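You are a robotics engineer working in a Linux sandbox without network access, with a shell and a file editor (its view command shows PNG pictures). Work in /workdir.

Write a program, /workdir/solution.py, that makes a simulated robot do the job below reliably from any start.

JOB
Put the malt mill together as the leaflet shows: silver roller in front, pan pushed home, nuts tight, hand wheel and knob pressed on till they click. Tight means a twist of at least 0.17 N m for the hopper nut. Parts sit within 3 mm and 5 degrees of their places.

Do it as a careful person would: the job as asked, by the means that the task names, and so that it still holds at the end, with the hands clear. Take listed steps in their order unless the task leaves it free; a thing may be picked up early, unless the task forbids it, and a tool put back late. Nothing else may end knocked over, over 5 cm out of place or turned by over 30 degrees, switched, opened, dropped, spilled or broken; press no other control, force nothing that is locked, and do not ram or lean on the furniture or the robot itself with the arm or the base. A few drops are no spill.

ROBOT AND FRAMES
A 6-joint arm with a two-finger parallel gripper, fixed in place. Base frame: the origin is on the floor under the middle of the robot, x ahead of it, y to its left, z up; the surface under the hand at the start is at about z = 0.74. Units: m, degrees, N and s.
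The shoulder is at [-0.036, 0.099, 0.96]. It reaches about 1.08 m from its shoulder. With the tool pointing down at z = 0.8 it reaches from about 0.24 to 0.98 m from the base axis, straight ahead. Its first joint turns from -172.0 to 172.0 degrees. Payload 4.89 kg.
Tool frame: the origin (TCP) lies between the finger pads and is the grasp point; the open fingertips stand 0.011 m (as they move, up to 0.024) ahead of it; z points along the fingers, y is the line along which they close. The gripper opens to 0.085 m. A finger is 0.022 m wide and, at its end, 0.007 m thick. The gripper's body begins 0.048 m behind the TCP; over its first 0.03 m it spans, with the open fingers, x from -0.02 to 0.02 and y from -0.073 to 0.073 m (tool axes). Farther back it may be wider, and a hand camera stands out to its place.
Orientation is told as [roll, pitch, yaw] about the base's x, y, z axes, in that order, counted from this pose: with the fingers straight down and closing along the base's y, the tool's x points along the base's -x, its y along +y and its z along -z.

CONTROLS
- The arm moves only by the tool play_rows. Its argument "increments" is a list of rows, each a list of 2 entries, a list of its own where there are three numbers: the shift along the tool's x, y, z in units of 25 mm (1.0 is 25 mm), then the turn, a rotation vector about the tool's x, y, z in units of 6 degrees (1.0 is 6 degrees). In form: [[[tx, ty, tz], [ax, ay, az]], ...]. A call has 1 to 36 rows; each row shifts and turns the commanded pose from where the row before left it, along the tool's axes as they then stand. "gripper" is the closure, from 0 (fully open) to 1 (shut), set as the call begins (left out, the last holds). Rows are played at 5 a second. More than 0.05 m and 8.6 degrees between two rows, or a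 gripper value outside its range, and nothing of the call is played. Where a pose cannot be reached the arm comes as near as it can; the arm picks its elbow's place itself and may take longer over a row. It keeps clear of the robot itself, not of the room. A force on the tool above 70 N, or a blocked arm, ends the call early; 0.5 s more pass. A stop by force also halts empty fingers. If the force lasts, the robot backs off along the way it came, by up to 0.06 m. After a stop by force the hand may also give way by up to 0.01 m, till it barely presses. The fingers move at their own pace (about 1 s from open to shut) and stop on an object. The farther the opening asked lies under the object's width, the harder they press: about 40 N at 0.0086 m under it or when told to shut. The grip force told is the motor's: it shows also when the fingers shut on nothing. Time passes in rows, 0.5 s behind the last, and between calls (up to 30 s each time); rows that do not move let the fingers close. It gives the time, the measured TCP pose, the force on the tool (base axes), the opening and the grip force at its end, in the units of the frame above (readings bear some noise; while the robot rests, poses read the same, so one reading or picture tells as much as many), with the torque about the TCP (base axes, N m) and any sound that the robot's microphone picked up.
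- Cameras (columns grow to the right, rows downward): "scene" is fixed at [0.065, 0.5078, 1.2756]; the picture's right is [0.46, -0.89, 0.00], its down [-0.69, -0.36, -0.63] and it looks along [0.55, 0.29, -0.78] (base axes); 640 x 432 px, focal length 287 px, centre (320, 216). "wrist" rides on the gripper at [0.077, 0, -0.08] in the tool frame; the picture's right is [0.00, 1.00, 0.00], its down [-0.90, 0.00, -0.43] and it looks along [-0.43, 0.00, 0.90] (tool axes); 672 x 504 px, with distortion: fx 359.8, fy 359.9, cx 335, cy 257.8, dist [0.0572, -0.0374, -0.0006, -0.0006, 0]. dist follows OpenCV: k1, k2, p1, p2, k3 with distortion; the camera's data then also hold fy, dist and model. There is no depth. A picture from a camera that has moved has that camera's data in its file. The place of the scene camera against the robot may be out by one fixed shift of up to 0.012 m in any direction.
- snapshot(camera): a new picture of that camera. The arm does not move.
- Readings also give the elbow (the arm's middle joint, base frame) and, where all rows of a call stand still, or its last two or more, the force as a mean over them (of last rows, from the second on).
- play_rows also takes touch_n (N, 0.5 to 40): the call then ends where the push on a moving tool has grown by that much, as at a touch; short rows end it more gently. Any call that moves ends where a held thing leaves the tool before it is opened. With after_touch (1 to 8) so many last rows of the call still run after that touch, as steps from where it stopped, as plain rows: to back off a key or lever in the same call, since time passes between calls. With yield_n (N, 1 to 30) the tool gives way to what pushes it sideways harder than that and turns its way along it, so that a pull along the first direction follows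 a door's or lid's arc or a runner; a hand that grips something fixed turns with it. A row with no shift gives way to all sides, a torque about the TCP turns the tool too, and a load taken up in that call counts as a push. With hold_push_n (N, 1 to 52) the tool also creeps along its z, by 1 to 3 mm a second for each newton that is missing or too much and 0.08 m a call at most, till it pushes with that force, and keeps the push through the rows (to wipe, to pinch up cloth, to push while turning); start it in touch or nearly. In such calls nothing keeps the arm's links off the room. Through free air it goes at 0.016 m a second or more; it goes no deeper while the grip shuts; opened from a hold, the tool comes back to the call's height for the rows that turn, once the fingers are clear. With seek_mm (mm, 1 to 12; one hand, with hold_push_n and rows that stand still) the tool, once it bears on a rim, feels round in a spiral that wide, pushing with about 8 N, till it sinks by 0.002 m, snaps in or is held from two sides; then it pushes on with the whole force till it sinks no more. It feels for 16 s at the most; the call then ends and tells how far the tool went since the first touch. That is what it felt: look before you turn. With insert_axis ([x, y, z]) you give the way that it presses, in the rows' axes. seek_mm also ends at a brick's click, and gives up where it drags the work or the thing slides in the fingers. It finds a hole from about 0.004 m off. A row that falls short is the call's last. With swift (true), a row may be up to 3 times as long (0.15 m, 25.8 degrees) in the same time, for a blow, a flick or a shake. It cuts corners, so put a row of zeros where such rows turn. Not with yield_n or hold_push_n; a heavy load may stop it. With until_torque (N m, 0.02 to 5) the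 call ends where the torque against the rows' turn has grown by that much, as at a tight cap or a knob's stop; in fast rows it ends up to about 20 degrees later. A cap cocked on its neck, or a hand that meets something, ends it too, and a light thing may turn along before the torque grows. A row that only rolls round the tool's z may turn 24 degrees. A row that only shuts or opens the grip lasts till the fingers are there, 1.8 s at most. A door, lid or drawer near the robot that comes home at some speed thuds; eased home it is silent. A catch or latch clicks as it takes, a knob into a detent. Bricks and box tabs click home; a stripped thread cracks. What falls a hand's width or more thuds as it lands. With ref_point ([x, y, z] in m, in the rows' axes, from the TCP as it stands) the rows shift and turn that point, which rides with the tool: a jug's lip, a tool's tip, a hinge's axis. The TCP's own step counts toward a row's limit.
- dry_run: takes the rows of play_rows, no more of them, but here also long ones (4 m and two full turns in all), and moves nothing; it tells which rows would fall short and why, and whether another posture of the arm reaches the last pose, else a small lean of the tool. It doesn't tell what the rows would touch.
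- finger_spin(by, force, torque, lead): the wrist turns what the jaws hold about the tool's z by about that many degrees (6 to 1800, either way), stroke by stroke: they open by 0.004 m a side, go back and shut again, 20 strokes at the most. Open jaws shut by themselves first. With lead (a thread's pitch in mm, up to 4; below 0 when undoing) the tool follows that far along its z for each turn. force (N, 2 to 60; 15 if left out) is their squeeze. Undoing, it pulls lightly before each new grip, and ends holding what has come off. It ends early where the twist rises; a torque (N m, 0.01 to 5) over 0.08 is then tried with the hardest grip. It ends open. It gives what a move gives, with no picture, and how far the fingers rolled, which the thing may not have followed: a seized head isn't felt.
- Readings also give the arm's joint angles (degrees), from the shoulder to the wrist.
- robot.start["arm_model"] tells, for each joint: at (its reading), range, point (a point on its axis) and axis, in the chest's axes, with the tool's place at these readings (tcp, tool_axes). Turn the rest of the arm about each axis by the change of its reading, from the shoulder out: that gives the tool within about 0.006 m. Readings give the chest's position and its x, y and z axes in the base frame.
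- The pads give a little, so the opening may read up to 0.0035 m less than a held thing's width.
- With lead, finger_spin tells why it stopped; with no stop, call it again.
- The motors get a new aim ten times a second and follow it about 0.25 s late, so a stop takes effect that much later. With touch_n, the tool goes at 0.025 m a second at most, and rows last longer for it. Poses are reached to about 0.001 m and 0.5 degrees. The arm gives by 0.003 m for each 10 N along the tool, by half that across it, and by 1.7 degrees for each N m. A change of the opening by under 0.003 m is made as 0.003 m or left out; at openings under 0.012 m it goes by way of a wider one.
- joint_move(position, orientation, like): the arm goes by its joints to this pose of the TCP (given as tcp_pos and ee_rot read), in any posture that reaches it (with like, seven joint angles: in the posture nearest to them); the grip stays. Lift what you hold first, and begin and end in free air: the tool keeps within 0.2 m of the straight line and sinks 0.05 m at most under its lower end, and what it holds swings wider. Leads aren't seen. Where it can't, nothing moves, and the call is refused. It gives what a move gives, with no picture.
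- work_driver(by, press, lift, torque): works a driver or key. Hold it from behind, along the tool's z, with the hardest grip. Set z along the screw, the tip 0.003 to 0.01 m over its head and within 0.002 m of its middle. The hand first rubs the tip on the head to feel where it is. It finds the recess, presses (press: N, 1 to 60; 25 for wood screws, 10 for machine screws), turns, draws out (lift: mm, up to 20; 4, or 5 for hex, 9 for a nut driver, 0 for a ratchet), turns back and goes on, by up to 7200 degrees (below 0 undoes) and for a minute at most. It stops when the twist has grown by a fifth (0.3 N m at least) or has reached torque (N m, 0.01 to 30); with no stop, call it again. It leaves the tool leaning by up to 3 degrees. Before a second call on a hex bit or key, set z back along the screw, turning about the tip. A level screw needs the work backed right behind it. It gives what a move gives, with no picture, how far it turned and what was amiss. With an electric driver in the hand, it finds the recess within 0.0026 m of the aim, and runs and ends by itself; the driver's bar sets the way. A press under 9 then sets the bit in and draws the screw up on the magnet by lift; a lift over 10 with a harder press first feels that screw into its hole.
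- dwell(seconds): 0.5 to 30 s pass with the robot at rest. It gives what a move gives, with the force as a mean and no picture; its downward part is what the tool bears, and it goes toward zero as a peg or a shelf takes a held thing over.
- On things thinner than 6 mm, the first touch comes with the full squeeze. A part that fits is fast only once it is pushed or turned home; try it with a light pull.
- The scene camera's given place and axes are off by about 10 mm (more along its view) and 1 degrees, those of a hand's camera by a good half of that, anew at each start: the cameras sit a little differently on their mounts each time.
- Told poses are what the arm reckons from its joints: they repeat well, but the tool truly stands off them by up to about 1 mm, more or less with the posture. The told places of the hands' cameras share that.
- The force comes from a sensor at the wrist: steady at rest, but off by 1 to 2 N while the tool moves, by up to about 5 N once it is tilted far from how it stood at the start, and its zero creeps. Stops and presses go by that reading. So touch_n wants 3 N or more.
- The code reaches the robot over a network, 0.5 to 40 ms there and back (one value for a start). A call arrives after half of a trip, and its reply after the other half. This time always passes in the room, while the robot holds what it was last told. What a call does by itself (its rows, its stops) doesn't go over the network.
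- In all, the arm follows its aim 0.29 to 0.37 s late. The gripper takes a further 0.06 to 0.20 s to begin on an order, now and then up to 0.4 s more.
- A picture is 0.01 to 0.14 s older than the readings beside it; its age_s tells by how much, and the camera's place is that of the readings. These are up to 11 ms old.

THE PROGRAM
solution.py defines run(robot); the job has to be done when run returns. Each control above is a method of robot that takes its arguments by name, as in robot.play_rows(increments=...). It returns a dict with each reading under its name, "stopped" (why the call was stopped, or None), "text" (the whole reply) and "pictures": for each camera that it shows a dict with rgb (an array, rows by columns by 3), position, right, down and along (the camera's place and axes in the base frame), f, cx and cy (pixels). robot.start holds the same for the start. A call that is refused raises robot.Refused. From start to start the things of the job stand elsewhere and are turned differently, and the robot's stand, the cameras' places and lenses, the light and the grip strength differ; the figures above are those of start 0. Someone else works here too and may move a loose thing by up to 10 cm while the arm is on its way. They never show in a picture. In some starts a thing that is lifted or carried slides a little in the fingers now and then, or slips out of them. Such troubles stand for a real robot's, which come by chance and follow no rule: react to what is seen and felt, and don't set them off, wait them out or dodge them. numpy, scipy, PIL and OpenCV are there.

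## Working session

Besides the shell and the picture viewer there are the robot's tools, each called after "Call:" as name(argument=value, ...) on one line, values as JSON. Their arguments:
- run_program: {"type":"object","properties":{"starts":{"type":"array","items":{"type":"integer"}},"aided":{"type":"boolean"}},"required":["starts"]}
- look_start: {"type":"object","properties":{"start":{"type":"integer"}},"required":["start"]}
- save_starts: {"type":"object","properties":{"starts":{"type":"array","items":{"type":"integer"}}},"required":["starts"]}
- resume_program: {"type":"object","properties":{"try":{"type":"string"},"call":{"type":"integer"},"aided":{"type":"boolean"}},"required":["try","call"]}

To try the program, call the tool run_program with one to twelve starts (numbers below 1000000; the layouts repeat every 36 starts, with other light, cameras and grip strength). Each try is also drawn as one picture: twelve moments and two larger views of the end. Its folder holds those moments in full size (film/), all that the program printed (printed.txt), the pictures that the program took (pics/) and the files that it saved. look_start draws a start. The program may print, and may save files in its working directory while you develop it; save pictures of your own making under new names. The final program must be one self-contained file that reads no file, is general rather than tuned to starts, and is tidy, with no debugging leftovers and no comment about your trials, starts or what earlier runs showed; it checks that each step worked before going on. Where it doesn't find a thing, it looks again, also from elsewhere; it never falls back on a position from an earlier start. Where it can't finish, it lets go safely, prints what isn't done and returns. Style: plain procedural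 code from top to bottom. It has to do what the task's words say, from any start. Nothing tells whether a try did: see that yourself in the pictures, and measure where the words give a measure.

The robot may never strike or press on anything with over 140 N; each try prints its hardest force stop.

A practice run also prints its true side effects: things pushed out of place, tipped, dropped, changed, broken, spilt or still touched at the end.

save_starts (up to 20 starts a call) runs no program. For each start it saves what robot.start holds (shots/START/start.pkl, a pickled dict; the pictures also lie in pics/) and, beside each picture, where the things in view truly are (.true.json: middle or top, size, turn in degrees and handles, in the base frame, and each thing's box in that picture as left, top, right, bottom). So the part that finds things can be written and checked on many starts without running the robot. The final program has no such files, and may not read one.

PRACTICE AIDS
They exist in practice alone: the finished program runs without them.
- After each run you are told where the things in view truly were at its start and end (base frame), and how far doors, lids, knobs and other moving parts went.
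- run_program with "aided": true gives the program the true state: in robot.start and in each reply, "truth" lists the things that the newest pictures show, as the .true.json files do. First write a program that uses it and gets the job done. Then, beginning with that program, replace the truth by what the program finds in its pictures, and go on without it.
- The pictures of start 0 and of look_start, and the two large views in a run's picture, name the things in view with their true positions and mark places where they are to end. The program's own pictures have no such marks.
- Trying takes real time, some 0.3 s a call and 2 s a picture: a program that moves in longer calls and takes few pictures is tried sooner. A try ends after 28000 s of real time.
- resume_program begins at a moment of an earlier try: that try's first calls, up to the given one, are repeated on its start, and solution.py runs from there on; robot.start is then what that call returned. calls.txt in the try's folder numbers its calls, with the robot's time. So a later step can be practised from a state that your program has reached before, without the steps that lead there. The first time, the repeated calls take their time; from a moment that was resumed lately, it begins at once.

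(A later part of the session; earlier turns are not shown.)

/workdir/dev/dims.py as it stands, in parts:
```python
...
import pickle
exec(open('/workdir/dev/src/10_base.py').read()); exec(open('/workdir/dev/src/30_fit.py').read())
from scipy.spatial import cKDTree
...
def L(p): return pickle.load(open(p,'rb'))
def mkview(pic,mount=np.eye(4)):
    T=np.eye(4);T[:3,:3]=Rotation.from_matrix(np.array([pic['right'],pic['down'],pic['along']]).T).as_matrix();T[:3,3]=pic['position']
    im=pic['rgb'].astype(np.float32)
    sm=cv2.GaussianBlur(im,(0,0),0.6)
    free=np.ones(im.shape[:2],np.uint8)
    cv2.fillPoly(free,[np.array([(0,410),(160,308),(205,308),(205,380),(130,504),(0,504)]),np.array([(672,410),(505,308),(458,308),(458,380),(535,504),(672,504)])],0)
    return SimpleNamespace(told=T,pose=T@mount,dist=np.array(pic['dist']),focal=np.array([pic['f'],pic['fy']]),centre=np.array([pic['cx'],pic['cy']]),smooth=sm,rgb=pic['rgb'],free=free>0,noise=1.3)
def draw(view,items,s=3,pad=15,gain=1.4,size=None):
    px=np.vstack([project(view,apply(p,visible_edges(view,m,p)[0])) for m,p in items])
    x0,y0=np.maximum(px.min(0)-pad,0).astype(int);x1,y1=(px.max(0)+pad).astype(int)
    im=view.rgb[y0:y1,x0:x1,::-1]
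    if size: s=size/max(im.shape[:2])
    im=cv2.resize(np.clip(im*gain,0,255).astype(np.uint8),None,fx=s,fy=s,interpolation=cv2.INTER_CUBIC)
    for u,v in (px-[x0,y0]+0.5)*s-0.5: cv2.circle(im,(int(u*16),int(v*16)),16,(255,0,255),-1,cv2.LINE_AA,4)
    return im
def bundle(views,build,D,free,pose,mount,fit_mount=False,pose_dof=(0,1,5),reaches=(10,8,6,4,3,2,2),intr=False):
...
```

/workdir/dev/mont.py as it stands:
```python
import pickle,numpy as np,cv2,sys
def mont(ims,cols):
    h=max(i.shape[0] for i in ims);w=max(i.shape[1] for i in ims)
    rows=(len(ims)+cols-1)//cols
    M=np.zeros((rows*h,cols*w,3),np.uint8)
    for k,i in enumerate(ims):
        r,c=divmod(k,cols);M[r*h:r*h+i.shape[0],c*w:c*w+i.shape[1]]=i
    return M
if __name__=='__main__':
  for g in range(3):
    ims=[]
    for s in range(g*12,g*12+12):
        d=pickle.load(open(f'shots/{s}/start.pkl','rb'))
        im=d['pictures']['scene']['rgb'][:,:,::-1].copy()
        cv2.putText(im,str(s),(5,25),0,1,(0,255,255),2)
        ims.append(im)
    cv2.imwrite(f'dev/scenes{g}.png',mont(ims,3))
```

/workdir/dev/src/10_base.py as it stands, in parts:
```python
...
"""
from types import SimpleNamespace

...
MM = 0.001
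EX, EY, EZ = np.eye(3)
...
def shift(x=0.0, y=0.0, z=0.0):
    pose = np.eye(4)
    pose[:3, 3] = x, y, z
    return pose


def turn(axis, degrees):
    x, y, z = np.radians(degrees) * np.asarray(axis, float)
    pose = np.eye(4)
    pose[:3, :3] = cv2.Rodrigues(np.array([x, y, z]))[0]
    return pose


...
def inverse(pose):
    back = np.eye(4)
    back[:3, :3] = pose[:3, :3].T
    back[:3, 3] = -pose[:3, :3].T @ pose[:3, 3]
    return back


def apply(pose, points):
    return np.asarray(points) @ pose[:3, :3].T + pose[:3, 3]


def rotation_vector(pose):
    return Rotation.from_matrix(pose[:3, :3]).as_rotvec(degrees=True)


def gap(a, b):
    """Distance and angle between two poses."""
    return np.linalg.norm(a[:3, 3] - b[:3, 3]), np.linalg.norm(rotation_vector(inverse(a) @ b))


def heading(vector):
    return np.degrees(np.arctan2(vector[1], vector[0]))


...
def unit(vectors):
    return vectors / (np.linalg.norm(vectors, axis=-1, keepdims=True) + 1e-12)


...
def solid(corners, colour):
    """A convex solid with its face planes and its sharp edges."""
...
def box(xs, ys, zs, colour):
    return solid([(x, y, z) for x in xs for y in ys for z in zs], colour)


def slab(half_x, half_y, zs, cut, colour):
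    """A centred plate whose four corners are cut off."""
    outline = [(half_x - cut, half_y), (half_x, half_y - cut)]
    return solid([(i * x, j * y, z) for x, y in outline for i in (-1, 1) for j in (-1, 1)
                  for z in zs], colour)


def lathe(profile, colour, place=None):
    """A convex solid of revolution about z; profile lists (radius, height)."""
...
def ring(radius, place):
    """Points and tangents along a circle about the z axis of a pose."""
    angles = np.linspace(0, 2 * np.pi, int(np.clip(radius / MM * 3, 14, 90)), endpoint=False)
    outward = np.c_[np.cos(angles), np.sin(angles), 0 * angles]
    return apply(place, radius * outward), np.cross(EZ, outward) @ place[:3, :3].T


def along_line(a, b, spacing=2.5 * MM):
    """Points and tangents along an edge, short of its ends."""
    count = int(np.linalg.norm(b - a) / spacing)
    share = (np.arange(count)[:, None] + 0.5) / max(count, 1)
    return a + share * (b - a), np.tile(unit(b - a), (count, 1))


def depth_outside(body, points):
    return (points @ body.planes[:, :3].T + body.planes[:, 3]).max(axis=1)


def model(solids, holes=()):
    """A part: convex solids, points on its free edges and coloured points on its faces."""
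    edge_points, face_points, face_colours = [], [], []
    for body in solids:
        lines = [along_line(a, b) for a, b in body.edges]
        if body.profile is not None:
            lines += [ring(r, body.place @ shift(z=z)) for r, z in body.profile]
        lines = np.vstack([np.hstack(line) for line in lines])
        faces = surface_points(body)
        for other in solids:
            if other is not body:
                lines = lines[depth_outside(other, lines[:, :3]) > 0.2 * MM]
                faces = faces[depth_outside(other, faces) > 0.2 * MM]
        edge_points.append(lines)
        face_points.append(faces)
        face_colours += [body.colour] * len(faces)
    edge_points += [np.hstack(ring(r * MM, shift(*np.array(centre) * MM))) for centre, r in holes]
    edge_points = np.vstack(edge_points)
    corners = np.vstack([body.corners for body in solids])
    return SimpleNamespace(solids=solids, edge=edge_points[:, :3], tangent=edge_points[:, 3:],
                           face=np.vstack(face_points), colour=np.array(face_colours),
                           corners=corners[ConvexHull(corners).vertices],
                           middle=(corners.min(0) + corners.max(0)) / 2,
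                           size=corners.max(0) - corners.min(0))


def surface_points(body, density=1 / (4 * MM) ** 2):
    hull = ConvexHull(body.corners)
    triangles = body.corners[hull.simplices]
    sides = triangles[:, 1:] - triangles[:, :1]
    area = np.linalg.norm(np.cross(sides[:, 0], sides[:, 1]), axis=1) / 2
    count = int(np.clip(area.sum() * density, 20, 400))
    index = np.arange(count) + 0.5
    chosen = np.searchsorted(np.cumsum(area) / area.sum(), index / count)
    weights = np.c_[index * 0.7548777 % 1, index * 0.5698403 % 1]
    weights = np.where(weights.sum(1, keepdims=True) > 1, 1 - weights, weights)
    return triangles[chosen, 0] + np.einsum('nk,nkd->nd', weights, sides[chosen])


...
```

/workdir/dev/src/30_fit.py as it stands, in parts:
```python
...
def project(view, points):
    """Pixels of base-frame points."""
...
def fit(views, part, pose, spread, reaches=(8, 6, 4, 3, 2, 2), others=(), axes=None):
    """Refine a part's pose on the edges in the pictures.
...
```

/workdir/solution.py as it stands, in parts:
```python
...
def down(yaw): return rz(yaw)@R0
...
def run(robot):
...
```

View /workdir/dev/v.png

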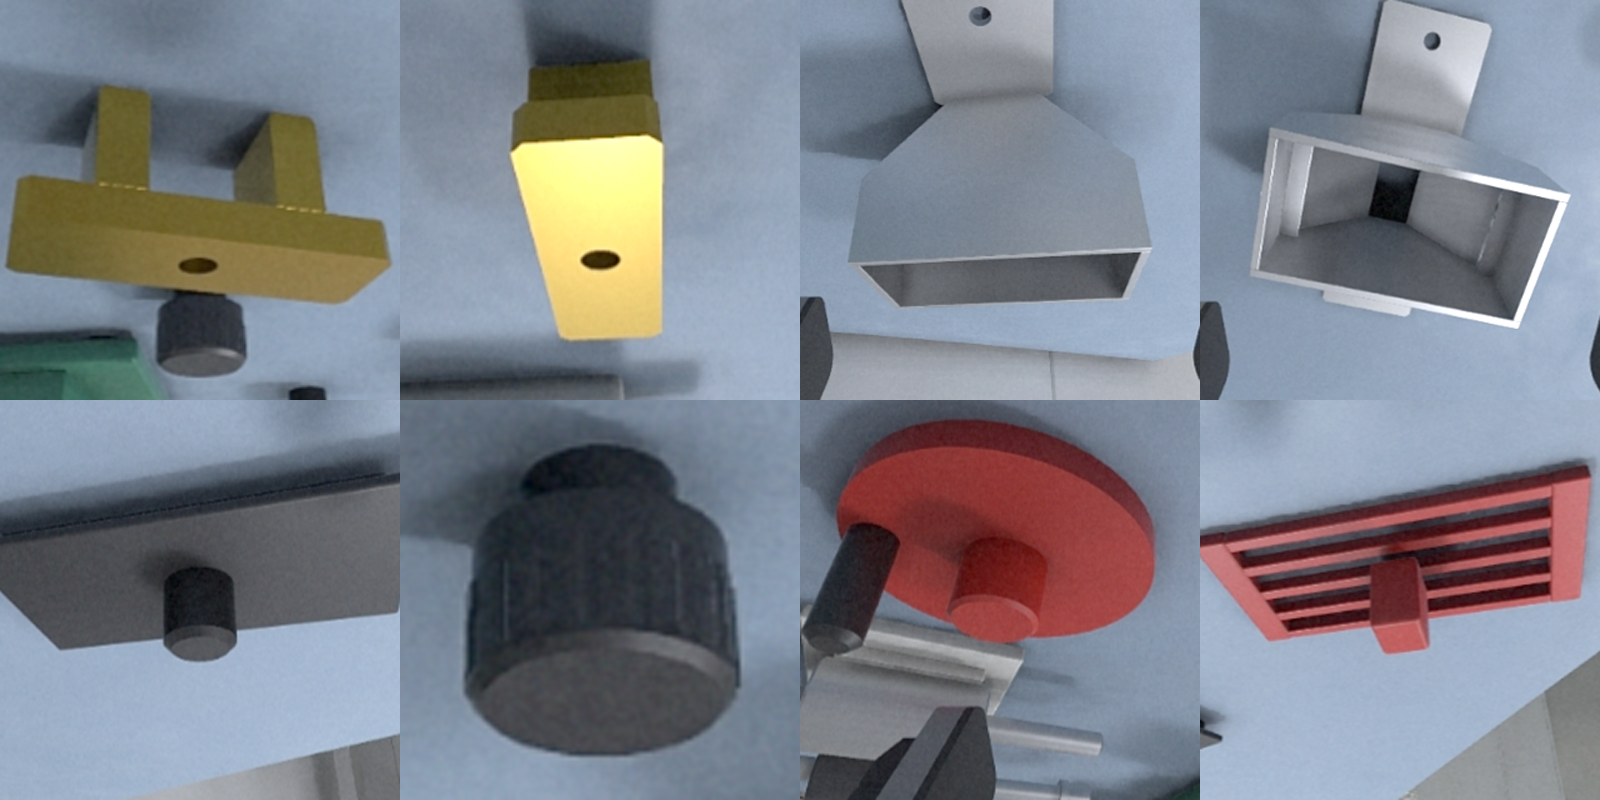

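```bash
cd /workdir; cat > dev/d3.py <<'E'
exec(open('/workdir/dev/dims.py').read())
_,_,mount,foc=L('/workdir/dev/cal17.pkl')
def views(i,js=range(4)):
    V=[mkview(L(f'/workdir/runs/007_start17/part{i}_{j}.pkl')['pic'],mount) for j in js]
    for v in V: v.focal=foc
    return V
def pan(D):
    x,y,z,w=D['x'],D['y'],D['z'],D['w']
    S=[box((-x,x),(-y,y),(0,D['f']),'pale')]
    for s in (-1,1): S+=[box((s*x,s*(x-w)),(-y,y),(0,z),'pale'),box((-x,x),(s*y,s*(y-w)),(0,z),'pale')]
    S.append(box((-D['hx'],D['hx']),(-D['hy'],-y),(D['h0'],D['h1']),'black'))
    return model(S)
def roller(D):
    P=shift(z=D['z']*MM)@turn(EY,90)
    return model([lathe([(D['R'],-D['d']),(D['R'],D['d'])],'pale',P),lathe([(D['r'],-D['a']),(D['r'],D['c0'])],'pale',P),lathe([(D['cr'],D['c0']),(D['cr'],D['c1'])],'pale',P),lathe([(D['er'],D['c1']),(D['er'],D['e'])],'pale',P)])
def keeper(D):
    S=[slab(D['x'],D['y'],(D['z0'],D['z1']),D['c'],'ochre')]
    for s in (-1,1): S.append(box((-D['lx'],D['lx']),(s*D['l0'],s*D['l1']),(D['lz'],D['z0']),'ochre'))
    return model(S,[((0,0,D['z1']),D['h'])])
def hopper(D):
    x,y,z,w=D['x'],D['y'],D['z'],D['w'];S=[]
    for s in (-1,1):
        S.append(box((s*D['fx'],s*x),(-D['fy'],D['fy']),(0,D['fz']),'pale'))
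        S.append(solid([(xx,k*yy,zz) for xx in (s*x,s*(x-w)) for k in (-1,1) for yy,zz in ((y,z),(y,D['k']),(D['b'],0))],'pale'))
        S.append(box((-x,x),(s*y,s*(y-w)),(D['k'],z),'pale'))
        S.append(solid([(xx,s*yy,zz) for xx in (-x,x) for yy,zz in ((y,D['k']),(y-w,D['k']+1),(D['b'],0),(D['b']-w,1))],'pale'))
        S.append(box((-x+w,x-w),(s*D['ly'],s*(y-w)),(D['lz']-2,D['lz']),'pale'))
    return model(S,[((s*D['hx'],0,D['fz']),D['h']) for s in (-1,1)])
def guard(D):
    x,y,z=D['x'],D['y'],D['z'];S=[box((-D['kx'],D['kx']),(-D['ky'],D['ky']),(z,D['kz']),'red')]
    for s in (-1,1): S.append(box((-x,x),(s*y,s*D['e']),(0,z),'red'))
    for c in (-2,-1,0,1,2): S.append(box((c*(x-D['b'])/2-D['b'],c*(x-D['b'])/2+D['b']),(-D['e'],D['e']),(0,z),'red'))
    return model(S)
def lid(D):
    return model([box((-D['x'],D['x']),(-D['y'],D['y']),(D['z0'],D['z1']),'black'),box((-D['lx'],D['lx']),(-D['ly'],D['ly']),(0,D['z0']),'black'),lathe([(D['r'],D['z1']),(D['r'],D['z']-D['c']),(D['r']-D['c'],D['z'])],'black')])
def nut(D):
    return model([lathe([(D['n'],0),(D['n'],D['z0'])],'black'),lathe([(D['r'],D['z0']),(D['r'],D['z']-D['c']),(D['r']-D['c'],D['z'])],'black')])
def knob(D):
    return model([lathe([(D['r'],D['z0']),(D['r'],D['z']-D['c']),(D['r']-D['c'],D['z'])],'yellow')])
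def wheel(D):
    return model([lathe([(D['R'],D['z0']),(D['R'],D['z1'])],'red'),lathe([(D['r'],D['z1']),(D['r'],D['z']-D['c']),(D['r']-D['c'],D['z'])],'red'),lathe([(D['hr'],D['z1']),(D['hr'],D['hz']-D['c']),(D['hr']-D['c'],D['hz'])],'black',shift(D['hx']*MM))])
def P(x,y,yaw): return shift(x,y,0.74)@turn(EZ,yaw)
jobs={
'pan':(views(0),pan,dict(x=27.5,y=50,z=42,w=2.5,f=2.5,hx=5,hy=76,h0=10,h1=36),[P(.225,.551,-50)@shift(0,.013)],['f']),
'drive':(views(1,(1,2,3)),roller,dict(z=22,R=16,d=26,r=4,a=78,c0=80,c1=84,cr=8,er=3.5,e=97),[P(.648,.308,-113+a)@shift(-.0095) for a in (90,-90)],[]),
'idle':(views(2),roller,dict(z=22,R=16,d=26,r=4,a=78,c0=80,c1=84,cr=8,er=3.5,e=97),[P(.659,.392,-113+a)@shift(-.0095) for a in (90,-90)],[]),
'keeper':(views(3),keeper,dict(x=11,y=34,z0=22,z1=30,c=2,lx=10,l0=12,l1=21,lz=0,h=3.6),[P(.296,.409,-140)],[]),
'hopper':(views(5),hopper,dict(x=27,y=50,z=74,w=2.5,fx=76,fy=24,fz=3,k=46,b=12,ly=42,lz=48,hx=64,h=3.6),[P(.307,.712,-106)],[]),
'guard':(views(6),guard,dict(x=23,y=46,z=3,kx=8,ky=6,kz=23,e=39,b=2),[P(.069,.661,169)],[]),
'lid':(views(7),lid,dict(x=28,y=51,z0=5,z1=8,lx=23,ly=46,r=8,z=27,c=1.5),[P(.05,.803,101)],['lx','ly']),
'nut':(views(8,(0,1,2)),nut,dict(n=8,z0=8,r=12.3,z=24,c=1.5),[P(.364,.598,0)],[]),
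'knob':(views(11),knob,dict(z0=0,r=13.8,z=26,c=1.5),[P(.185,.644,0)],[]),
'wheel':(views(10),wheel,dict(R=40,z0=0,z1=8,r=11,z=26,c=1.2,hr=6,hz=40,hx=30),[P(.586,.237,-16+a) for a in (0,90,180,270)],[]),
}
ims=[]
for n in (sys.argv[1:] or jobs):
    V,b,D,poses,fix=jobs[n]
    m=b(D);pose=max((fit(V,m,p,(.003,.003,0,0,0,3)) for p in poses),key=lambda r:r[1])[0]
    print(n,end=' ')
    D,pose,_=bundle(V,b,D,[k for k in D if k not in fix],pose,mount,reaches=(6,5,4,4,3,3,2,2),pose_dof=(0,1) if n in('nut','knob') else (0,1,5))
    ims.append(draw(V[1 if n!='hopper' else 2],[(b(D),pose)],size=400))
cv2.imwrite('/workdir/dev/v.png',mont(ims,5))
E
time python3 dev/d3.py
```

```text
pan rms 0.36  in1 0.88 {'x': 27.17, 'y': 49.79, 'z': 41.21, 'w': 2.37, 'hx': 5.36, 'hy': 75.36, 'h0': 11.87, 'h1': 39.02} [0.2352 0.5596 0.74  ] -49.72 
drive rms 0.40  in1 0.80 {'z': 21.05, 'R': 16.06, 'd': 27.07, 'r': 4.89, 'a': 75.88, 'c0': 81.34, 'c1': 85.12, 'cr': 8.09, 'er': 4.02, 'e': 97.54} [0.6374 0.3129 0.74  ] -22.93 
idle rms 0.33  in1 0.89 {'z': 21.51, 'R': 15.74, 'd': 27.36, 'r': 5.03, 'a': 76.04, 'c0': 80.92, 'c1': 84.99, 'cr': 7.93, 'er': 4.04, 'e': 97.38} [0.6692 0.3881 0.74  ] 157.05 
keeper rms 0.27  in1 0.96 {'x': 11.05, 'y': 34.05, 'z0': 20.92, 'z1': 28.99, 'c': 1.97, 'lx': 11.04, 'l0': 11.81, 'l1': 21.23, 'lz': 0.49, 'h': 3.55} [0.2965 0.4086 0.74  ] -139.79 
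hopper rms 0.32  in1 0.92 {'x': 26.93, 'y': 49.91, 'z': 73.35, 'w': 2.83, 'fx': 76.17, 'fy': 24.1, 'fz': 3.5, 'k': 46.0, 'b': 12.92, 'ly': 42.21, 'lz': 47.56, 'hx': 64.07, 'h': 3.63} [0.3067 0.7124 0.74  ] -105.61 
guard rms 0.42  in1 0.87 {'x': 22.28, 'y': 45.78, 'z': 3.41, 'kx': 7.22, 'ky': 5.59, 'kz': 22.03, 'e': 38.03, 'b': 1.75} [0.0693 0.6611 0.74  ] 168.51 
lid rms 0.40  in1 0.89 {'x': 27.74, 'y': 50.74, 'z0': 6.03, 'z1': 8.41, 'r': 8.94, 'z': 26.61, 'c': 1.97} [0.0503 0.8033 0.74  ] 100.72 
nut rms 0.41  in1 0.85 {'n': 8.47, 'z0': 7.67, 'r': 12.63, 'z': 23.47, 'c': 1.27} [0.3639 0.5982 0.74  ] 0.14 
knob rms 0.34  in1 0.93 {'z0': -0.2, 'r': 14.09, 'z': 25.72, 'c': 1.27} [0.1857 0.6436 0.74  ] -4.4 
wheel rms 0.30  in1 0.92 {'R': 40.03, 'z0': -0.55, 'z1': 8.43, 'r': 11.03, 'z': 26.46, 'c': -0.04, 'hr': 5.9, 'hz': 37.72, 'hx': 31.99} [0.5864 0.2365 0.74  ] -15.68 
real	0m10.081s
user	0m9.955s
sys	0m0.264s
```

View /workdir/dev/v.png

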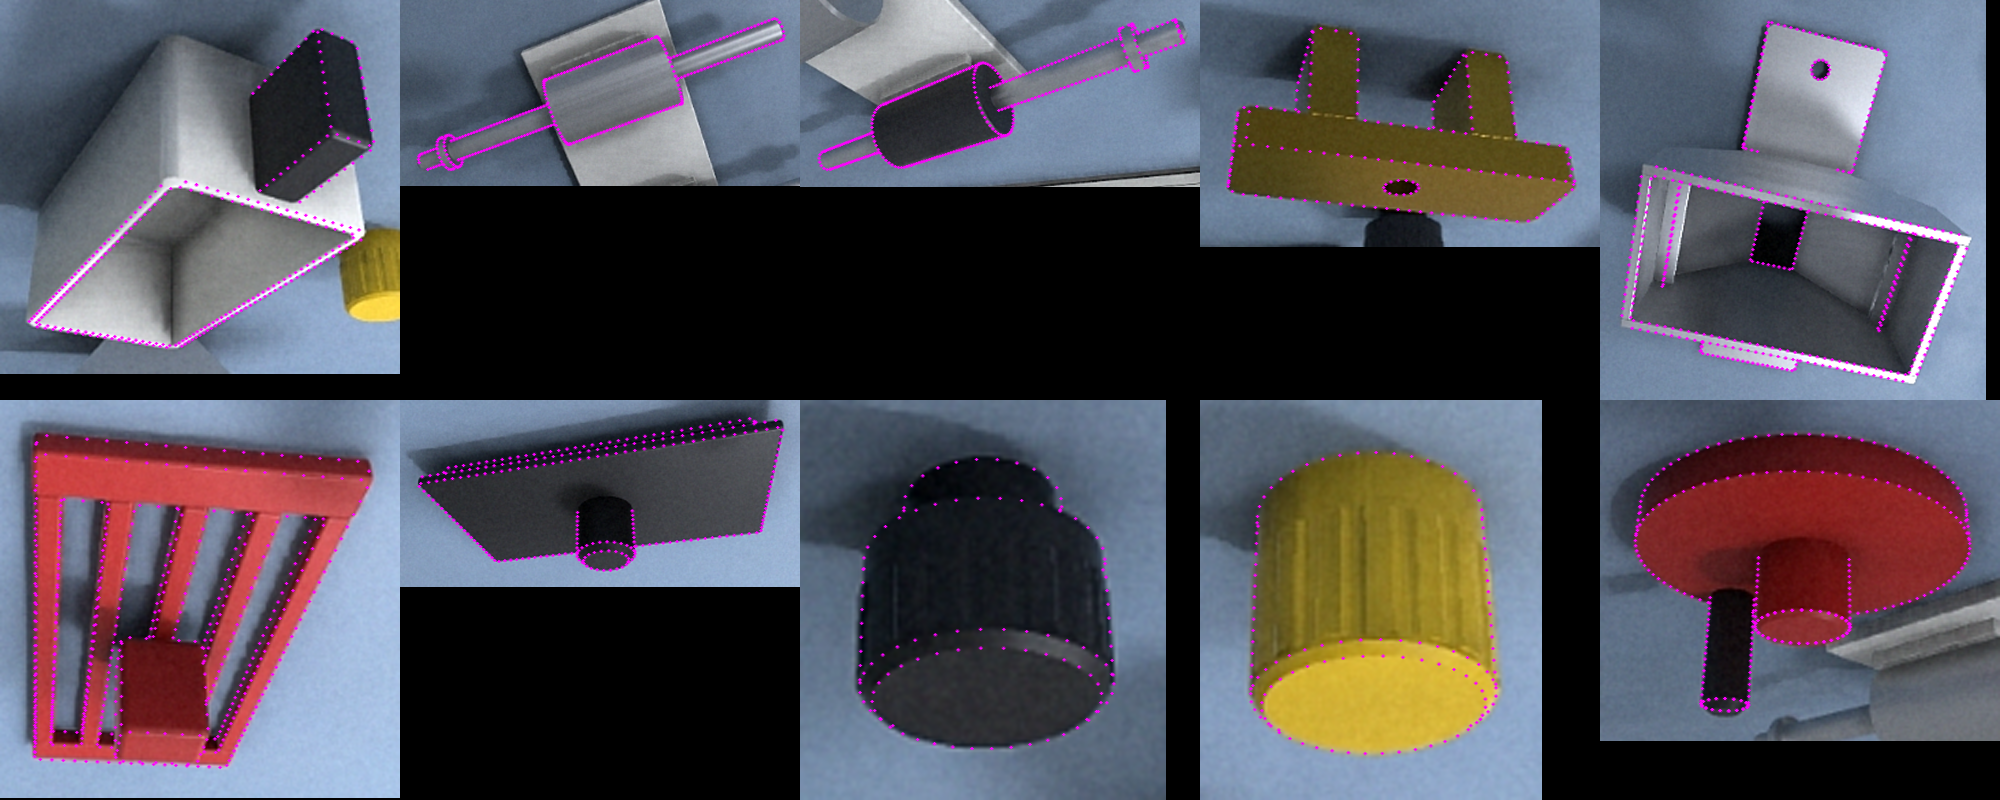

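```bash
cd /workdir
python3 - <<'E'
import re
p='/workdir/dev/src/10_base.py';s=open(p).read()
a=s.index('def model(solids');b=s.index('def surface_points')
s=s[:a]+'''def outer_edges(solids):
    """Points and tangents along the edges that stand out of a union of solids."""
    lines = [along_line(a, b) for body in solids for a, b in body.edges]
    lines += [ring(r, body.place @ shift(z=z)) for body in solids if body.profile is not None
              for r, z in body.profile]
    points, tangents = np.hsplit(np.vstack([np.hstack(line) for line in lines]), 2)
    across = unit(np.cross(tangents, (0.31, 0.52, 0.8)))
    buried = np.zeros(len(points))
    for a in np.linspace(0, 2 * np.pi, 24, endpoint=False):
        probes = points + 0.6 * MM * (np.cos(a) * across + np.sin(a) * np.cross(tangents, across))
        buried += np.min([depth_outside(body, probes) for body in solids], axis=0) < 1e-7
    keep = np.flatnonzero(buried < 10.5)
    keep = keep[np.unique((points[keep] / (1.2 * MM)).round(), axis=0, return_index=True)[1]]
    return np.c_[points[keep], tangents[keep]]


def model(solids, holes=()):
    """A part: convex solids, points on its edges and coloured points on its faces."""
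    faces, colours = [], []
    for body in solids:
        points = surface_points(body)
        for other in solids:
            if other is not body:
                points = points[depth_outside(other, points) > 0.2 * MM]
        faces.append(points)
        colours += [body.colour] * len(points)
    edges = np.vstack([outer_edges(solids)] + [
        np.hstack(ring(radius * MM, shift(*np.array(centre) * MM))) for centre, radius in holes])
    corners = np.vstack([body.corners for body in solids])
    return SimpleNamespace(solids=solids, edge=edges[:, :3], tangent=edges[:, 3:],
                           face=np.vstack(faces), colour=np.array(colours),
                           corners=corners[ConvexHull(corners).vertices],
                           middle=(corners.min(0) + corners.max(0)) / 2,
                           size=corners.max(0) - corners.min(0))


'''+s[b:]
s=s.replace("from types import","from functools import lru_cache\nfrom types import")
open(p,'w').write(s)
E
cat > dev/src/20_parts.py <<'E'

# ---------------------------------------------------------------- the parts
# Each stands on z = 0. The frame's open front faces -y, and its shafts run along x.

SIDES = (-1, 1)
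STUD_X, SLOT_Y, SHAFT_Z, CHEEK_TOP = 64.0, 16.5, 85.0, 113.0


def frame_model():
    solids = [box((-83, 83), (-70, 70), (3, 11), 'green'), box((-29, 29), (48, 54), (11, 59.7), 'green')]
    for side in SIDES:
        xs = side * 29, side * 79
        solids.append(box(xs, (-45, 45), (11, 80), 'green'))
        for a, b in (-45, -22), (-11, 11), (22, 45):
            section = (a, 80), (b, 80), (a, 111), (b, 111), (a + 2, CHEEK_TOP), (b - 2, CHEEK_TOP)
            solids.append(solid([(x, y, z) for x in xs for y, z in section], 'green'))
        solids.append(lathe([(3, CHEEK_TOP), (3, 136)], 'pale', shift(side * STUD_X * MM)))
    return model(solids)


def pan_model():
    solids = [slab(27.3, 50, (0, 2.5), 1.2, 'pale'), box((-5.4, 5.4), (-75.5, -50), (12, 39.5), 'black')]
    for side in SIDES:
        solids.append(box((side * 24.9, side * 27.3), (-48.8, 48.8), (0, 41.7), 'pale'))
        solids.append(box((-26.1, 26.1), (side * 47.6, side * 50), (0, 41.7), 'pale'))
    return model(solids)


def roller_model(colour):
    """Its axis is x, with the collar at +x."""
    axis = shift(z=16 * MM) @ turn(EY, 90)
    return model([lathe([(16, -27), (16, 27)], colour, axis), lathe([(5, -76.3), (5, 81)], 'pale', axis),
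                  lathe([(8, 81), (8, 85)], 'pale', axis), lathe([(4, 85), (4, 97.7)], 'pale', axis)])


def keeper_model():
    legs = [box((-11, 11), (side * 11.8, side * 21.2), (0.5, 21.5), 'yellow') for side in SIDES]
    return model([slab(11, 34, (21.5, 29.5), 2, 'yellow')] + legs, [((0, 0, 29.5), 3.6)])


def hopper_model():
    solids = []
    for side in SIDES:
        wall = (50, 74), (50, 46.5), (13, 0)
        slope = (50, 46.5), (47.2, 47.5), (13, 0), (10.2, 1)
        solids += [
            box((side * 27, side * 76), (-24, 24), (0, 4), 'pale'),
            solid([(side * x, k * y, z) for x in (24.2, 27) for k in SIDES for y, z in wall], 'pale'),
            box((-27, 27), (side * 47.2, side * 50), (46.5, 74), 'pale'),
            solid([(k * 27, side * y, z) for k in SIDES for y, z in slope], 'pale')]
    return model(solids, [((side * STUD_X, 0, 4), 3.6) for side in SIDES])


def guard_model():
    solids = [box((-7.2, 7.2), (-5.6, 5.6), (3.5, 22.7), 'red')]
    solids += [box((-22.5, 22.5), (side * 38, side * 46), (0, 3.5), 'red') for side in SIDES]
    solids += [box((x - 1.8, x + 1.8), (-38, 38), (0, 3.5), 'red') for x in np.linspace(-20.7, 20.7, 5)]
    return model(solids)


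def lid_model():
    return model([box((-28, 28), (-51, 51), (6, 9), 'black'), box((-23, 23), (-46, 46), (0, 6), 'black'),
                  lathe([(9, 9), (9, 25), (7, 27)], 'black')])


def nut_model():
    return model([lathe([(8.5, 0), (8.5, 8)], 'black'),
                  lathe([(12.5, 8), (12.5, 22.7), (11.2, 24)], 'black')])


def knob_model():
    return model([lathe([(14, 0), (14, 24.7), (12.7, 26)], 'yellow')])


def wheel_model():
    """Its handle is at +x."""
    return model([lathe([(40, 0), (40, 9)], 'red'), lathe([(11, 9), (11, 26.8), (9.8, 28)], 'red'),
                  lathe([(6, 9), (6, 38.5), (4.5, 40)], 'black', shift(32 * MM))])


def leaflet_model():
    """A card that leans back from its lower edge, and the prop behind it."""
    card = [(x, y + d, z) for x in (-210, 210) for y, z in ((0, 0), (150, 259)) for d in (0, 2)]
    return model([solid(card, 'pale')])


def hand_solids(opening):
    """Fingers, linkage and body of the gripper in the tool frame, at an opening in mm."""
    inner, tip = opening / 2, fingertip(opening)
    solids = [box((-20, 20), (-38, 38), (-78, -62), 'black'), lathe([(40, -145), (40, -78)], 'black')]
    pad = (inner, tip), (inner + 7, tip), (inner + 13, tip - 28), (inner, tip - 38), (inner + 13, tip - 38)
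    joint = (inner + 2, tip - 38), (inner + 13, tip - 30), (inner + 31, tip - 48), (inner + 2, tip - 51), \
        (inner + 31, tip - 57)
    inner_link = (inner + 1, tip - 41), (inner + 14, tip - 41), (7, -78), (20, -78)
    outer_link = (inner + 31, tip - 50), (inner + 19, tip - 50), (70, -70), (68, -92), (30, -92)
    for side in SIDES:
        for section, half in (pad, 11), (joint, 13.5), (inner_link, 19.5), (outer_link, 12):
            solids.append(solid([(k * half, side * y, z) for k in SIDES for y, z in section], 'black'))
    return solids


def fingertip(opening):
    """How far the fingertips stand ahead of the TCP, in mm, at an opening in mm."""
    return np.sqrt(57.5 ** 2 - (opening / 2 - 5.7) ** 2) - 33.2


@lru_cache(maxsize=None)
def hand_model(opening):
    """The gripper's solids, and spheres (x, y, z, radius) round it, its camera and the wrist."""
    solids = hand_solids(opening)
    skin = [body.corners for body in solids[2:]]
    skin += [along_line(a, b, 6 * MM)[0] for body in solids[2:] for a, b in body.edges]
    skin = np.vstack(skin + [solids[0].corners])
    skin = skin[np.unique((skin / (3 * MM)).round(), axis=0, return_index=True)[1]]
    spheres = [(0, 0, z, 44) for z in (-112, -135, -160, -185)] + [(0, 0, -215, 58), (0, 0, -250, 62)]
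    spheres += [(82, y, -91, 34) for y in (-8, 8)] + [(50, 0, -115, 22)]
    return SimpleNamespace(solids=solids,
                           spheres=np.vstack([np.c_[skin, np.zeros(len(skin))], np.array(spheres) * MM]))

E
cat > dev/src/25_arm.py <<'E'

# ---------------------------------------------------------------- the arm

SHOULDER = np.array([0.06, 0.0, 0.96])
UPPER_ARM, FOREARM, SIDE_STEP, WRIST_STEP, WRIST_TO_TCP = 0.425, 0.392, 0.134, 0.1, 0.242
JOINT_LIMITS = np.array([(-165, 165), (-90, 105), (14, 152), (-60, 265), (20, 160), (-170, 170)])
FINGERS_DOWN = turn(EY, 180)
FULL_OPENING = 85.0
STILL = [[0.0, 0.0, 0.0], [0.0, 0.0, 0.0]]

# What the program knows: the robot's last reading, the camera's calibration and the things.
now = SimpleNamespace()


class Failed(Exception):
    """A step did not work."""


class Lost(Failed):
    """The part is no longer in the fingers as it was taken."""


def joints_for(tool):
    """Joint angles for a tool pose with the elbow up, or None out of reach."""
    z = tool[:3, 2]
    wrist = tool[:3, 3] - WRIST_TO_TCP * z - SHOULDER
    radius = np.hypot(*wrist[:2])
    if radius < 0.3:
        return None
    base = np.arctan2(wrist[1], wrist[0]) - np.arcsin(SIDE_STEP / radius)
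    out, side = np.array([np.cos(base), np.sin(base), 0]), np.array([-np.sin(base), np.cos(base), 0])
    link = unit(np.cross(z, side))
    reach, height = (wrist - WRIST_STEP * link) @ out, (wrist - WRIST_STEP * link)[2]
    cosine = (reach ** 2 + height ** 2 - UPPER_ARM ** 2 - FOREARM ** 2) / (2 * UPPER_ARM * FOREARM)
    if abs(cosine) > 1 or reach < 0.2:
        return None
    elbow = np.arccos(cosine)
    lift = np.arctan2(reach, height) - np.arctan2(FOREARM * np.sin(elbow), UPPER_ARM + FOREARM * cosine)
    joints = np.degrees([base, lift, elbow, lift + elbow + np.arctan2(link[2], link @ out),
                         np.arccos(np.clip(z @ side, -1, 1)),
                         np.arctan2(-tool[:3, 0] @ np.cross(z, link), -tool[:3, 0] @ link)])
    return joints if np.all((joints > JOINT_LIMITS[:, 0]) & (joints < JOINT_LIMITS[:, 1])) else None


def arm_chain(joints):
    """Poses of the elbow, the first wrist joint and the tool."""
    base, lift, elbow, pitch, sway, roll = joints
    at_elbow = shift(*SHOULDER) @ turn(EZ, base) @ turn(EY, lift) @ shift(z=UPPER_ARM)
    at_wrist = at_elbow @ turn(EY, elbow) @ shift(z=FOREARM) @ turn(EY, -pitch)
    tool = at_wrist @ shift(WRIST_STEP, SIDE_STEP) @ turn(EX, 90 - sway) @ FINGERS_DOWN
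    return at_elbow, at_wrist, tool @ turn(EZ, roll) @ shift(z=WRIST_TO_TCP)


def outward(point):
    """Heading and distance of a point from the arm's first axis."""
    offset = np.asarray(point[:2]) - SHOULDER[:2]
    return heading(offset), np.linalg.norm(offset)


def polar(direction, radius, z):
    return shift(*SHOULDER[:2]) @ turn(EZ, direction) @ shift(radius, 0, z)


def distance_to(things, spheres):
    """The least distance between spheres (x, y, z, radius) and the things, up to 4 cm."""
    least = 0.04
    for thing in things:
        if thing.pose is None:
            continue
        local = apply(inverse(thing.pose), spheres[:, :3])
        near = (np.abs(local - thing.model.middle) - thing.model.size / 2).max(axis=1) - spheres[:, 3] < least
        if near.any():
            for body in thing.model.solids:
                least = min(least, (depth_outside(body, local[near]) - spheres[near, 3]).min())
    return least


def part_spheres(part, pose):
    points = apply(pose, np.vstack([part.corners, part.edge[::4]]))
    return np.c_[points, np.zeros(len(points))]


def inside_by(outline, points):
    return -(np.atleast_2d(points)[:, :2] @ outline[:, :2].T + outline[:, 2]).max(axis=1)


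def clearance(tool, opening, but=(), load=None):
    """How far the hand, the arm and a load (model, pose in the hand) stay from everything."""
    joints = joints_for(tool)
    if joints is None:
        return -1.0
    hand = hand_model(round(opening)).spheres
    at_elbow, at_wrist, _ = arm_chain(joints)
    arm = [at_wrist[:3, 3], apply(at_wrist, [0, SIDE_STEP, 0]), (at_elbow[:3, 3] + at_wrist[:3, 3]) / 2]
    spheres = np.vstack([np.c_[apply(tool, hand[:, :3]), hand[:, 3]], np.c_[arm, [0.065] * 3]])
    if now.room is not None and (inside_by(now.room, spheres) - spheres[:, 3]).min() < -0.03:
        return -1.0
    if load is not None:
        spheres = np.vstack([spheres, part_spheres(load[0], tool @ load[1])])
    things = [thing for thing in now.things if thing is not now.held and not any(thing is b for b in but)]
    return min((spheres[:, 2] - spheres[:, 3]).min() - now.table, distance_to(things, spheres))


def read(reply):
    now.reply = reply
    now.tool = shift(*reply['tcp_pos'])
    now.tool[:3, :3] = Rotation.from_euler('xyz', reply['ee_rot'], degrees=True).as_matrix()
    now.tool = now.tool @ FINGERS_DOWN
    now.opening = reply['grip_width'] / MM
    now.force, now.torque = np.array(reply['force']), np.array(reply['torque'])
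    return reply


def line(start, end, step=0.04, angle=7.5):
    """Poses after `start` along a straight line to `end`."""
    spin = rotation_vector(inverse(start) @ end)
    way = end[:3, 3] - start[:3, 3]
    count = max(1, int(np.ceil(max(np.linalg.norm(way) / step, np.linalg.norm(spin) / angle))))
    return [shift(*way * k / count) @ start @ turn(spin, k / count) for k in range(1, count + 1)]


def swing(start, end):
    """Poses after `start` as the joints turn evenly to `end`."""
    first, last = joints_for(start), joints_for(end)
    poses, previous = [], start
    for share in np.linspace(0, 1, 121)[1:]:
        pose = arm_chain(first + share * (last - first))[2]
        distance, angle = gap(previous, pose)
        if distance > 0.033 or angle > 5.5:
            poses += line(previous, pose, 0.048, 8.4)
            previous = pose
    return poses + line(previous, end)


def play(poses, rest=0, **options):
    """Move the tool through the poses and rest for some rows; tells whether nothing stopped it."""
    steps = [inverse(a) @ b for a, b in zip([now.tool] + poses, poses)]
    rows = [[(step[:3, 3] / 0.025).tolist(), (rotation_vector(step) / 6).tolist()] for step in steps]
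    rows += [STILL] * rest
    for first in range(0, len(rows), 36):
        if read(now.robot.play_rows(increments=rows[first:first + 36], **options))['stopped']:
            return False
    return True


def move(goal, step=0.04, **options):
    return play(line(now.tool, goal, step), **options)


def closure(opening):
    return float(np.clip(1 - opening / FULL_OPENING, 0, 1))


def set_fingers(opening):
    play([], rest=1, gripper=closure(opening))


def raised(tool, height, pull=0.0):
    """The pose at least that high, drawn in towards the robot as far as its reach demands."""
    direction, radius = outward(tool[:3, 3])
    inward = -turn(EZ, direction)[:3, 0]
    for way in np.arange(min(pull, max(radius - 0.55, 0)), 0.4, 0.02):
        pose = shift(*(way * inward + max(height - tool[2, 3], 0) * EZ)) @ tool
        if joints_for(pose) is not None:
            return pose
    return None


def route(goal, opening, margin):
    """The lowest clear way to the goal: up, across by the joints and down."""
    load = None if now.held is None else (now.held.model, now.in_hand)
    if joints_for(goal) is None:
        return None
    at_ends = min(clearance(pose, opening, load=load) for pose in (now.tool, goal))
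    lowest = min(now.tool[2, 3], goal[2, 3])
    for height in np.r_[lowest, np.arange(lowest + 0.02, now.table + 0.46, 0.025)]:
        for pull in 0.0, 0.12, 0.3:
            up, over = raised(now.tool, height, pull), raised(goal, height, pull)
            if up is None or over is None:
                continue
            if min(clearance(pose, opening, load=load) for pose in (up, over)) < margin:
                continue
            rise, across, sink = line(now.tool, up), swing(up, over), line(over, goal)
            if all(clearance(pose, opening, load=load) >= margin for pose in across) and all(
                    clearance(pose, opening, load=load) >= min(at_ends, 0.003) - 0.001 for pose in rise + sink):
                return [pose for pose in rise if gap(now.tool, up)[0] > MM] + across + \
                    [pose for pose in sink if gap(over, goal)[0] > MM]
    return None


def travel(goal, opening=None):
    """Go to a pose clear of everything known, with the fingers set to an opening on the way."""
    widest = now.opening if opening is None else max(opening, now.opening)
    poses = route(goal, widest, 0.018) or route(goal, widest, 0.006)
    if poses is None:
        raise Failed('no clear way for the arm')
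    options = {} if opening is None else {'gripper': closure(opening)}
    if not play(poses, rest=1, **options):
        raise Failed('the arm was stopped on its way: %s' % now.reply['stopped'])


def camera_aim(target, distance, direction, dip):
    """The tool pose whose camera looks at a point along a heading, dipping under the level."""
    tool = turn(EZ, direction) @ turn(EY, dip - 64.5) @ FINGERS_DOWN
    return shift(*(target - apply(tool, [0.077 - 0.43 * distance, 0, -0.08 + 0.903 * distance]))) @ tool

E
cat > dev/build.sh <<'E'
#!/bin/bash
cd /workdir; cat dev/src/*.py "$@" > solution.py; python3 -c "import ast;ast.parse(open('solution.py').read())"; wc -l solution.py
E
chmod +x dev/build.sh
cat > dev/t1.py <<'E'
import glob,pickle,time
t=time.time()
for f in sorted(glob.glob('/workdir/dev/src/*.py')): exec(open(f).read())
for s in (0,1,30):
    d=pickle.load(open(f'/workdir/shots/{s}/start.pkl','rb'));read(d)
    q=joints_for(now.tool);print(q.round(1),d['joint angles'],gap(arm_chain(q)[2],now.tool))
read(dict(tcp_pos=[0.7863, 0.4257, 1.0261],ee_rot=[0.1, -29.2, 43.2],grip_width=.08,force=0,torque=0));q=joints_for(now.tool);print(q.round(1),[17.7, 36.0, 0.0, 70.5, 133.2, 77.8, -22.6],gap(arm_chain(q)[2],now.tool))
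for f in (frame_model,pan_model,keeper_model,hopper_model,guard_model,lid_model,nut_model,wheel_model,leaflet_model):
    m=f();print(f.__name__,len(m.edge),len(m.face),end='; ')
print(len(hand_model(85).spheres),fingertip(85),fingertip(10),time.time()-t)
E
python3 dev/t1.py
```

```text
[44.1  8.9 89.8 98.7 90.1 44. ] [44.1, 8.9, 0.0, 89.7, 98.7, 90.0, 44.0] (np.float64(9.994850221694846e-14), np.float64(4.418822703743059e-15))
[77.4 -1.5 98.7 97.2 90.  77.5] [77.4, -1.5, 0.0, 98.7, 97.2, 90.0, 77.5] (np.float64(9.997041373861498e-14), np.float64(1.6079124739014046e-14))
[-33.8   3.4  89.7  93.1  90.  -33.8] [-33.9, 3.4, 0.0, 89.7, 93.1, 90.0, -33.9] (np.float64(1.0008979604786494e-13), np.float64(1.1894955064177932e-14))
[ 17.7  36.   70.5 133.2  77.8 -22.6] [17.7, 36.0, 0.0, 70.5, 133.2, 77.8, -22.6] (np.float64(1.0255913166255609e-13), np.float64(8.933247274383112e-15))
frame_model 1786 3329; pan_model 548 1691; keeper_model 266 436; hopper_model 794 2336; guard_model 790 535; lid_model 416 562; nut_model 132 160; wheel_model 274 565; leaflet_model 1148 400; 517 10.981557238286655 24.295738972553437 0.599837064743042
```

```bash
cd /workdir; cat > dev/src/35_view.py <<'E'

def outline(view, body, pose):
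    """The convex outline of a solid in a picture, in sixteenths of a pixel, or None."""
    pixels = project(view, apply(pose, body.corners))
    pixels = pixels[pixels[:, 0] > -999]
    return cv2.convexHull((16 * pixels).astype(np.int32)) if len(pixels) > 2 else None


def silhouette(view, placed, grow=0):
    """A mask of the pixels that the (model, pose) pairs cover."""
    mask = np.zeros(view.smooth.shape[:2], np.uint8)
    for part, pose in placed:
        for body in part.solids:
            hull = outline(view, body, pose)
            if hull is not None:
                cv2.fillConvexPoly(mask, hull, 1, shift=4)
    return cv2.dilate(mask, np.ones((2 * grow + 1, 2 * grow + 1), np.uint8)) > 0


def make_view(picture):
    told = shift(*picture['position'])
    told[:3, :3] = Rotation.from_matrix(np.c_[picture['right'], picture['down'], picture['along']]).as_matrix()
    smooth = cv2.GaussianBlur(picture['rgb'].astype(np.float32), (0, 0), 0.6)
    grain = np.linalg.norm(np.diff(cv2.blur(smooth, (1, 3)), axis=1), axis=2)
    focal = np.array([picture['f'], picture.get('fy', picture['f'])], float)
    return SimpleNamespace(told=told, pose=told, told_focal=focal, focal=focal, smooth=smooth,
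                           centre=np.array([picture['cx'], picture['cy']], float),
                           dist=np.array(picture.get('dist', np.zeros(5)), float), hand=[], colours=None,
                           free=np.ones(smooth.shape[:2], bool), noise=max(np.percentile(grain, 35), 0.5))


def mount(view):
    """Give a wrist view the camera's calibration."""
    view.pose, view.focal = view.told @ now.mount, view.told_focal * now.zoom


def look():
    """A picture from the wrist camera."""
    view = make_view(now.robot.snapshot(camera='wrist')['pictures']['wrist'])
    view.tool, view.hand = now.tool, [(hand_model(round(now.opening)), now.tool)]
    mount(view)
    return view

E
cat > dev/dbg.py <<'E'

import pickle as _pk
_look=look; _n=[0]
def look():
    pic=now.robot.snapshot(camera='wrist')
    _pk.dump(dict(pic=pic['pictures']['wrist'],tool=now.tool,opening=now.opening,truth=pic.get('truth'),mount=now.mount,zoom=now.zoom),open('v%03d.pkl'%_n[0],'wb'))
    if _n[0]==0: print(pic.keys(),pic['text'])
    view = make_view(pic['pictures']['wrist']); view.n=_n[0]; _n[0]+=1
    view.tool, view.hand = now.tool, [(hand_model(round(now.opening)), now.tool)]
    mount(view)
    return view
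E
cat > dev/e5.py <<'E'

def run(robot):
    now.robot,now.things,now.held,now.room,now.table,now.mount,now.zoom=robot,[],None,None,0.74,np.eye(4),1.0
    read(robot.start)
    t=[t for t in robot.start['truth'] if t['name']=='mill frame'][0]
    F=np.array(t['centre']);az,r=outward(F)
    now.things=[SimpleNamespace(model=frame_model(),pose=shift(F[0],F[1],.74)@turn(EZ,t['yaw']))]
    S=[(az+d,0.5,1.13) for d in (-36,-12,12,36)]+[(az+d,0.72,1.08) for d in (36,12,-12,-30)]
    for a,r,z in S:
        travel(polar(a,r,z)@FINGERS_DOWN); look()
    for da,el,d in ((0,60,.35),(-115,64,.22),(-50,45,.24),(0,30,.25),(0,80,.22),(50,45,.24),(115,64,.22)):
        goal=camera_aim(F,d,az+da,el)
        try: travel(goal)
        except Failed as e: print(da,el,e); continue
        a=now.tool; look()
        if robot.start['time_s']==0 and da in(-50,50):
            read(robot.dwell(seconds=0.5)); b=now.tool
            read(robot.dwell(seconds=2)); c=now.tool
            move(goal); e=now.tool
            move(goal); f=now.tool
            print([tuple(np.round(np.array(gap(goal,x))*[1e3,1],2).tolist()) for x in (a,b,c,e,f)])
E
dev/build.sh dev/dbg.py dev/e5.py
```

```text
727 solution.py
```

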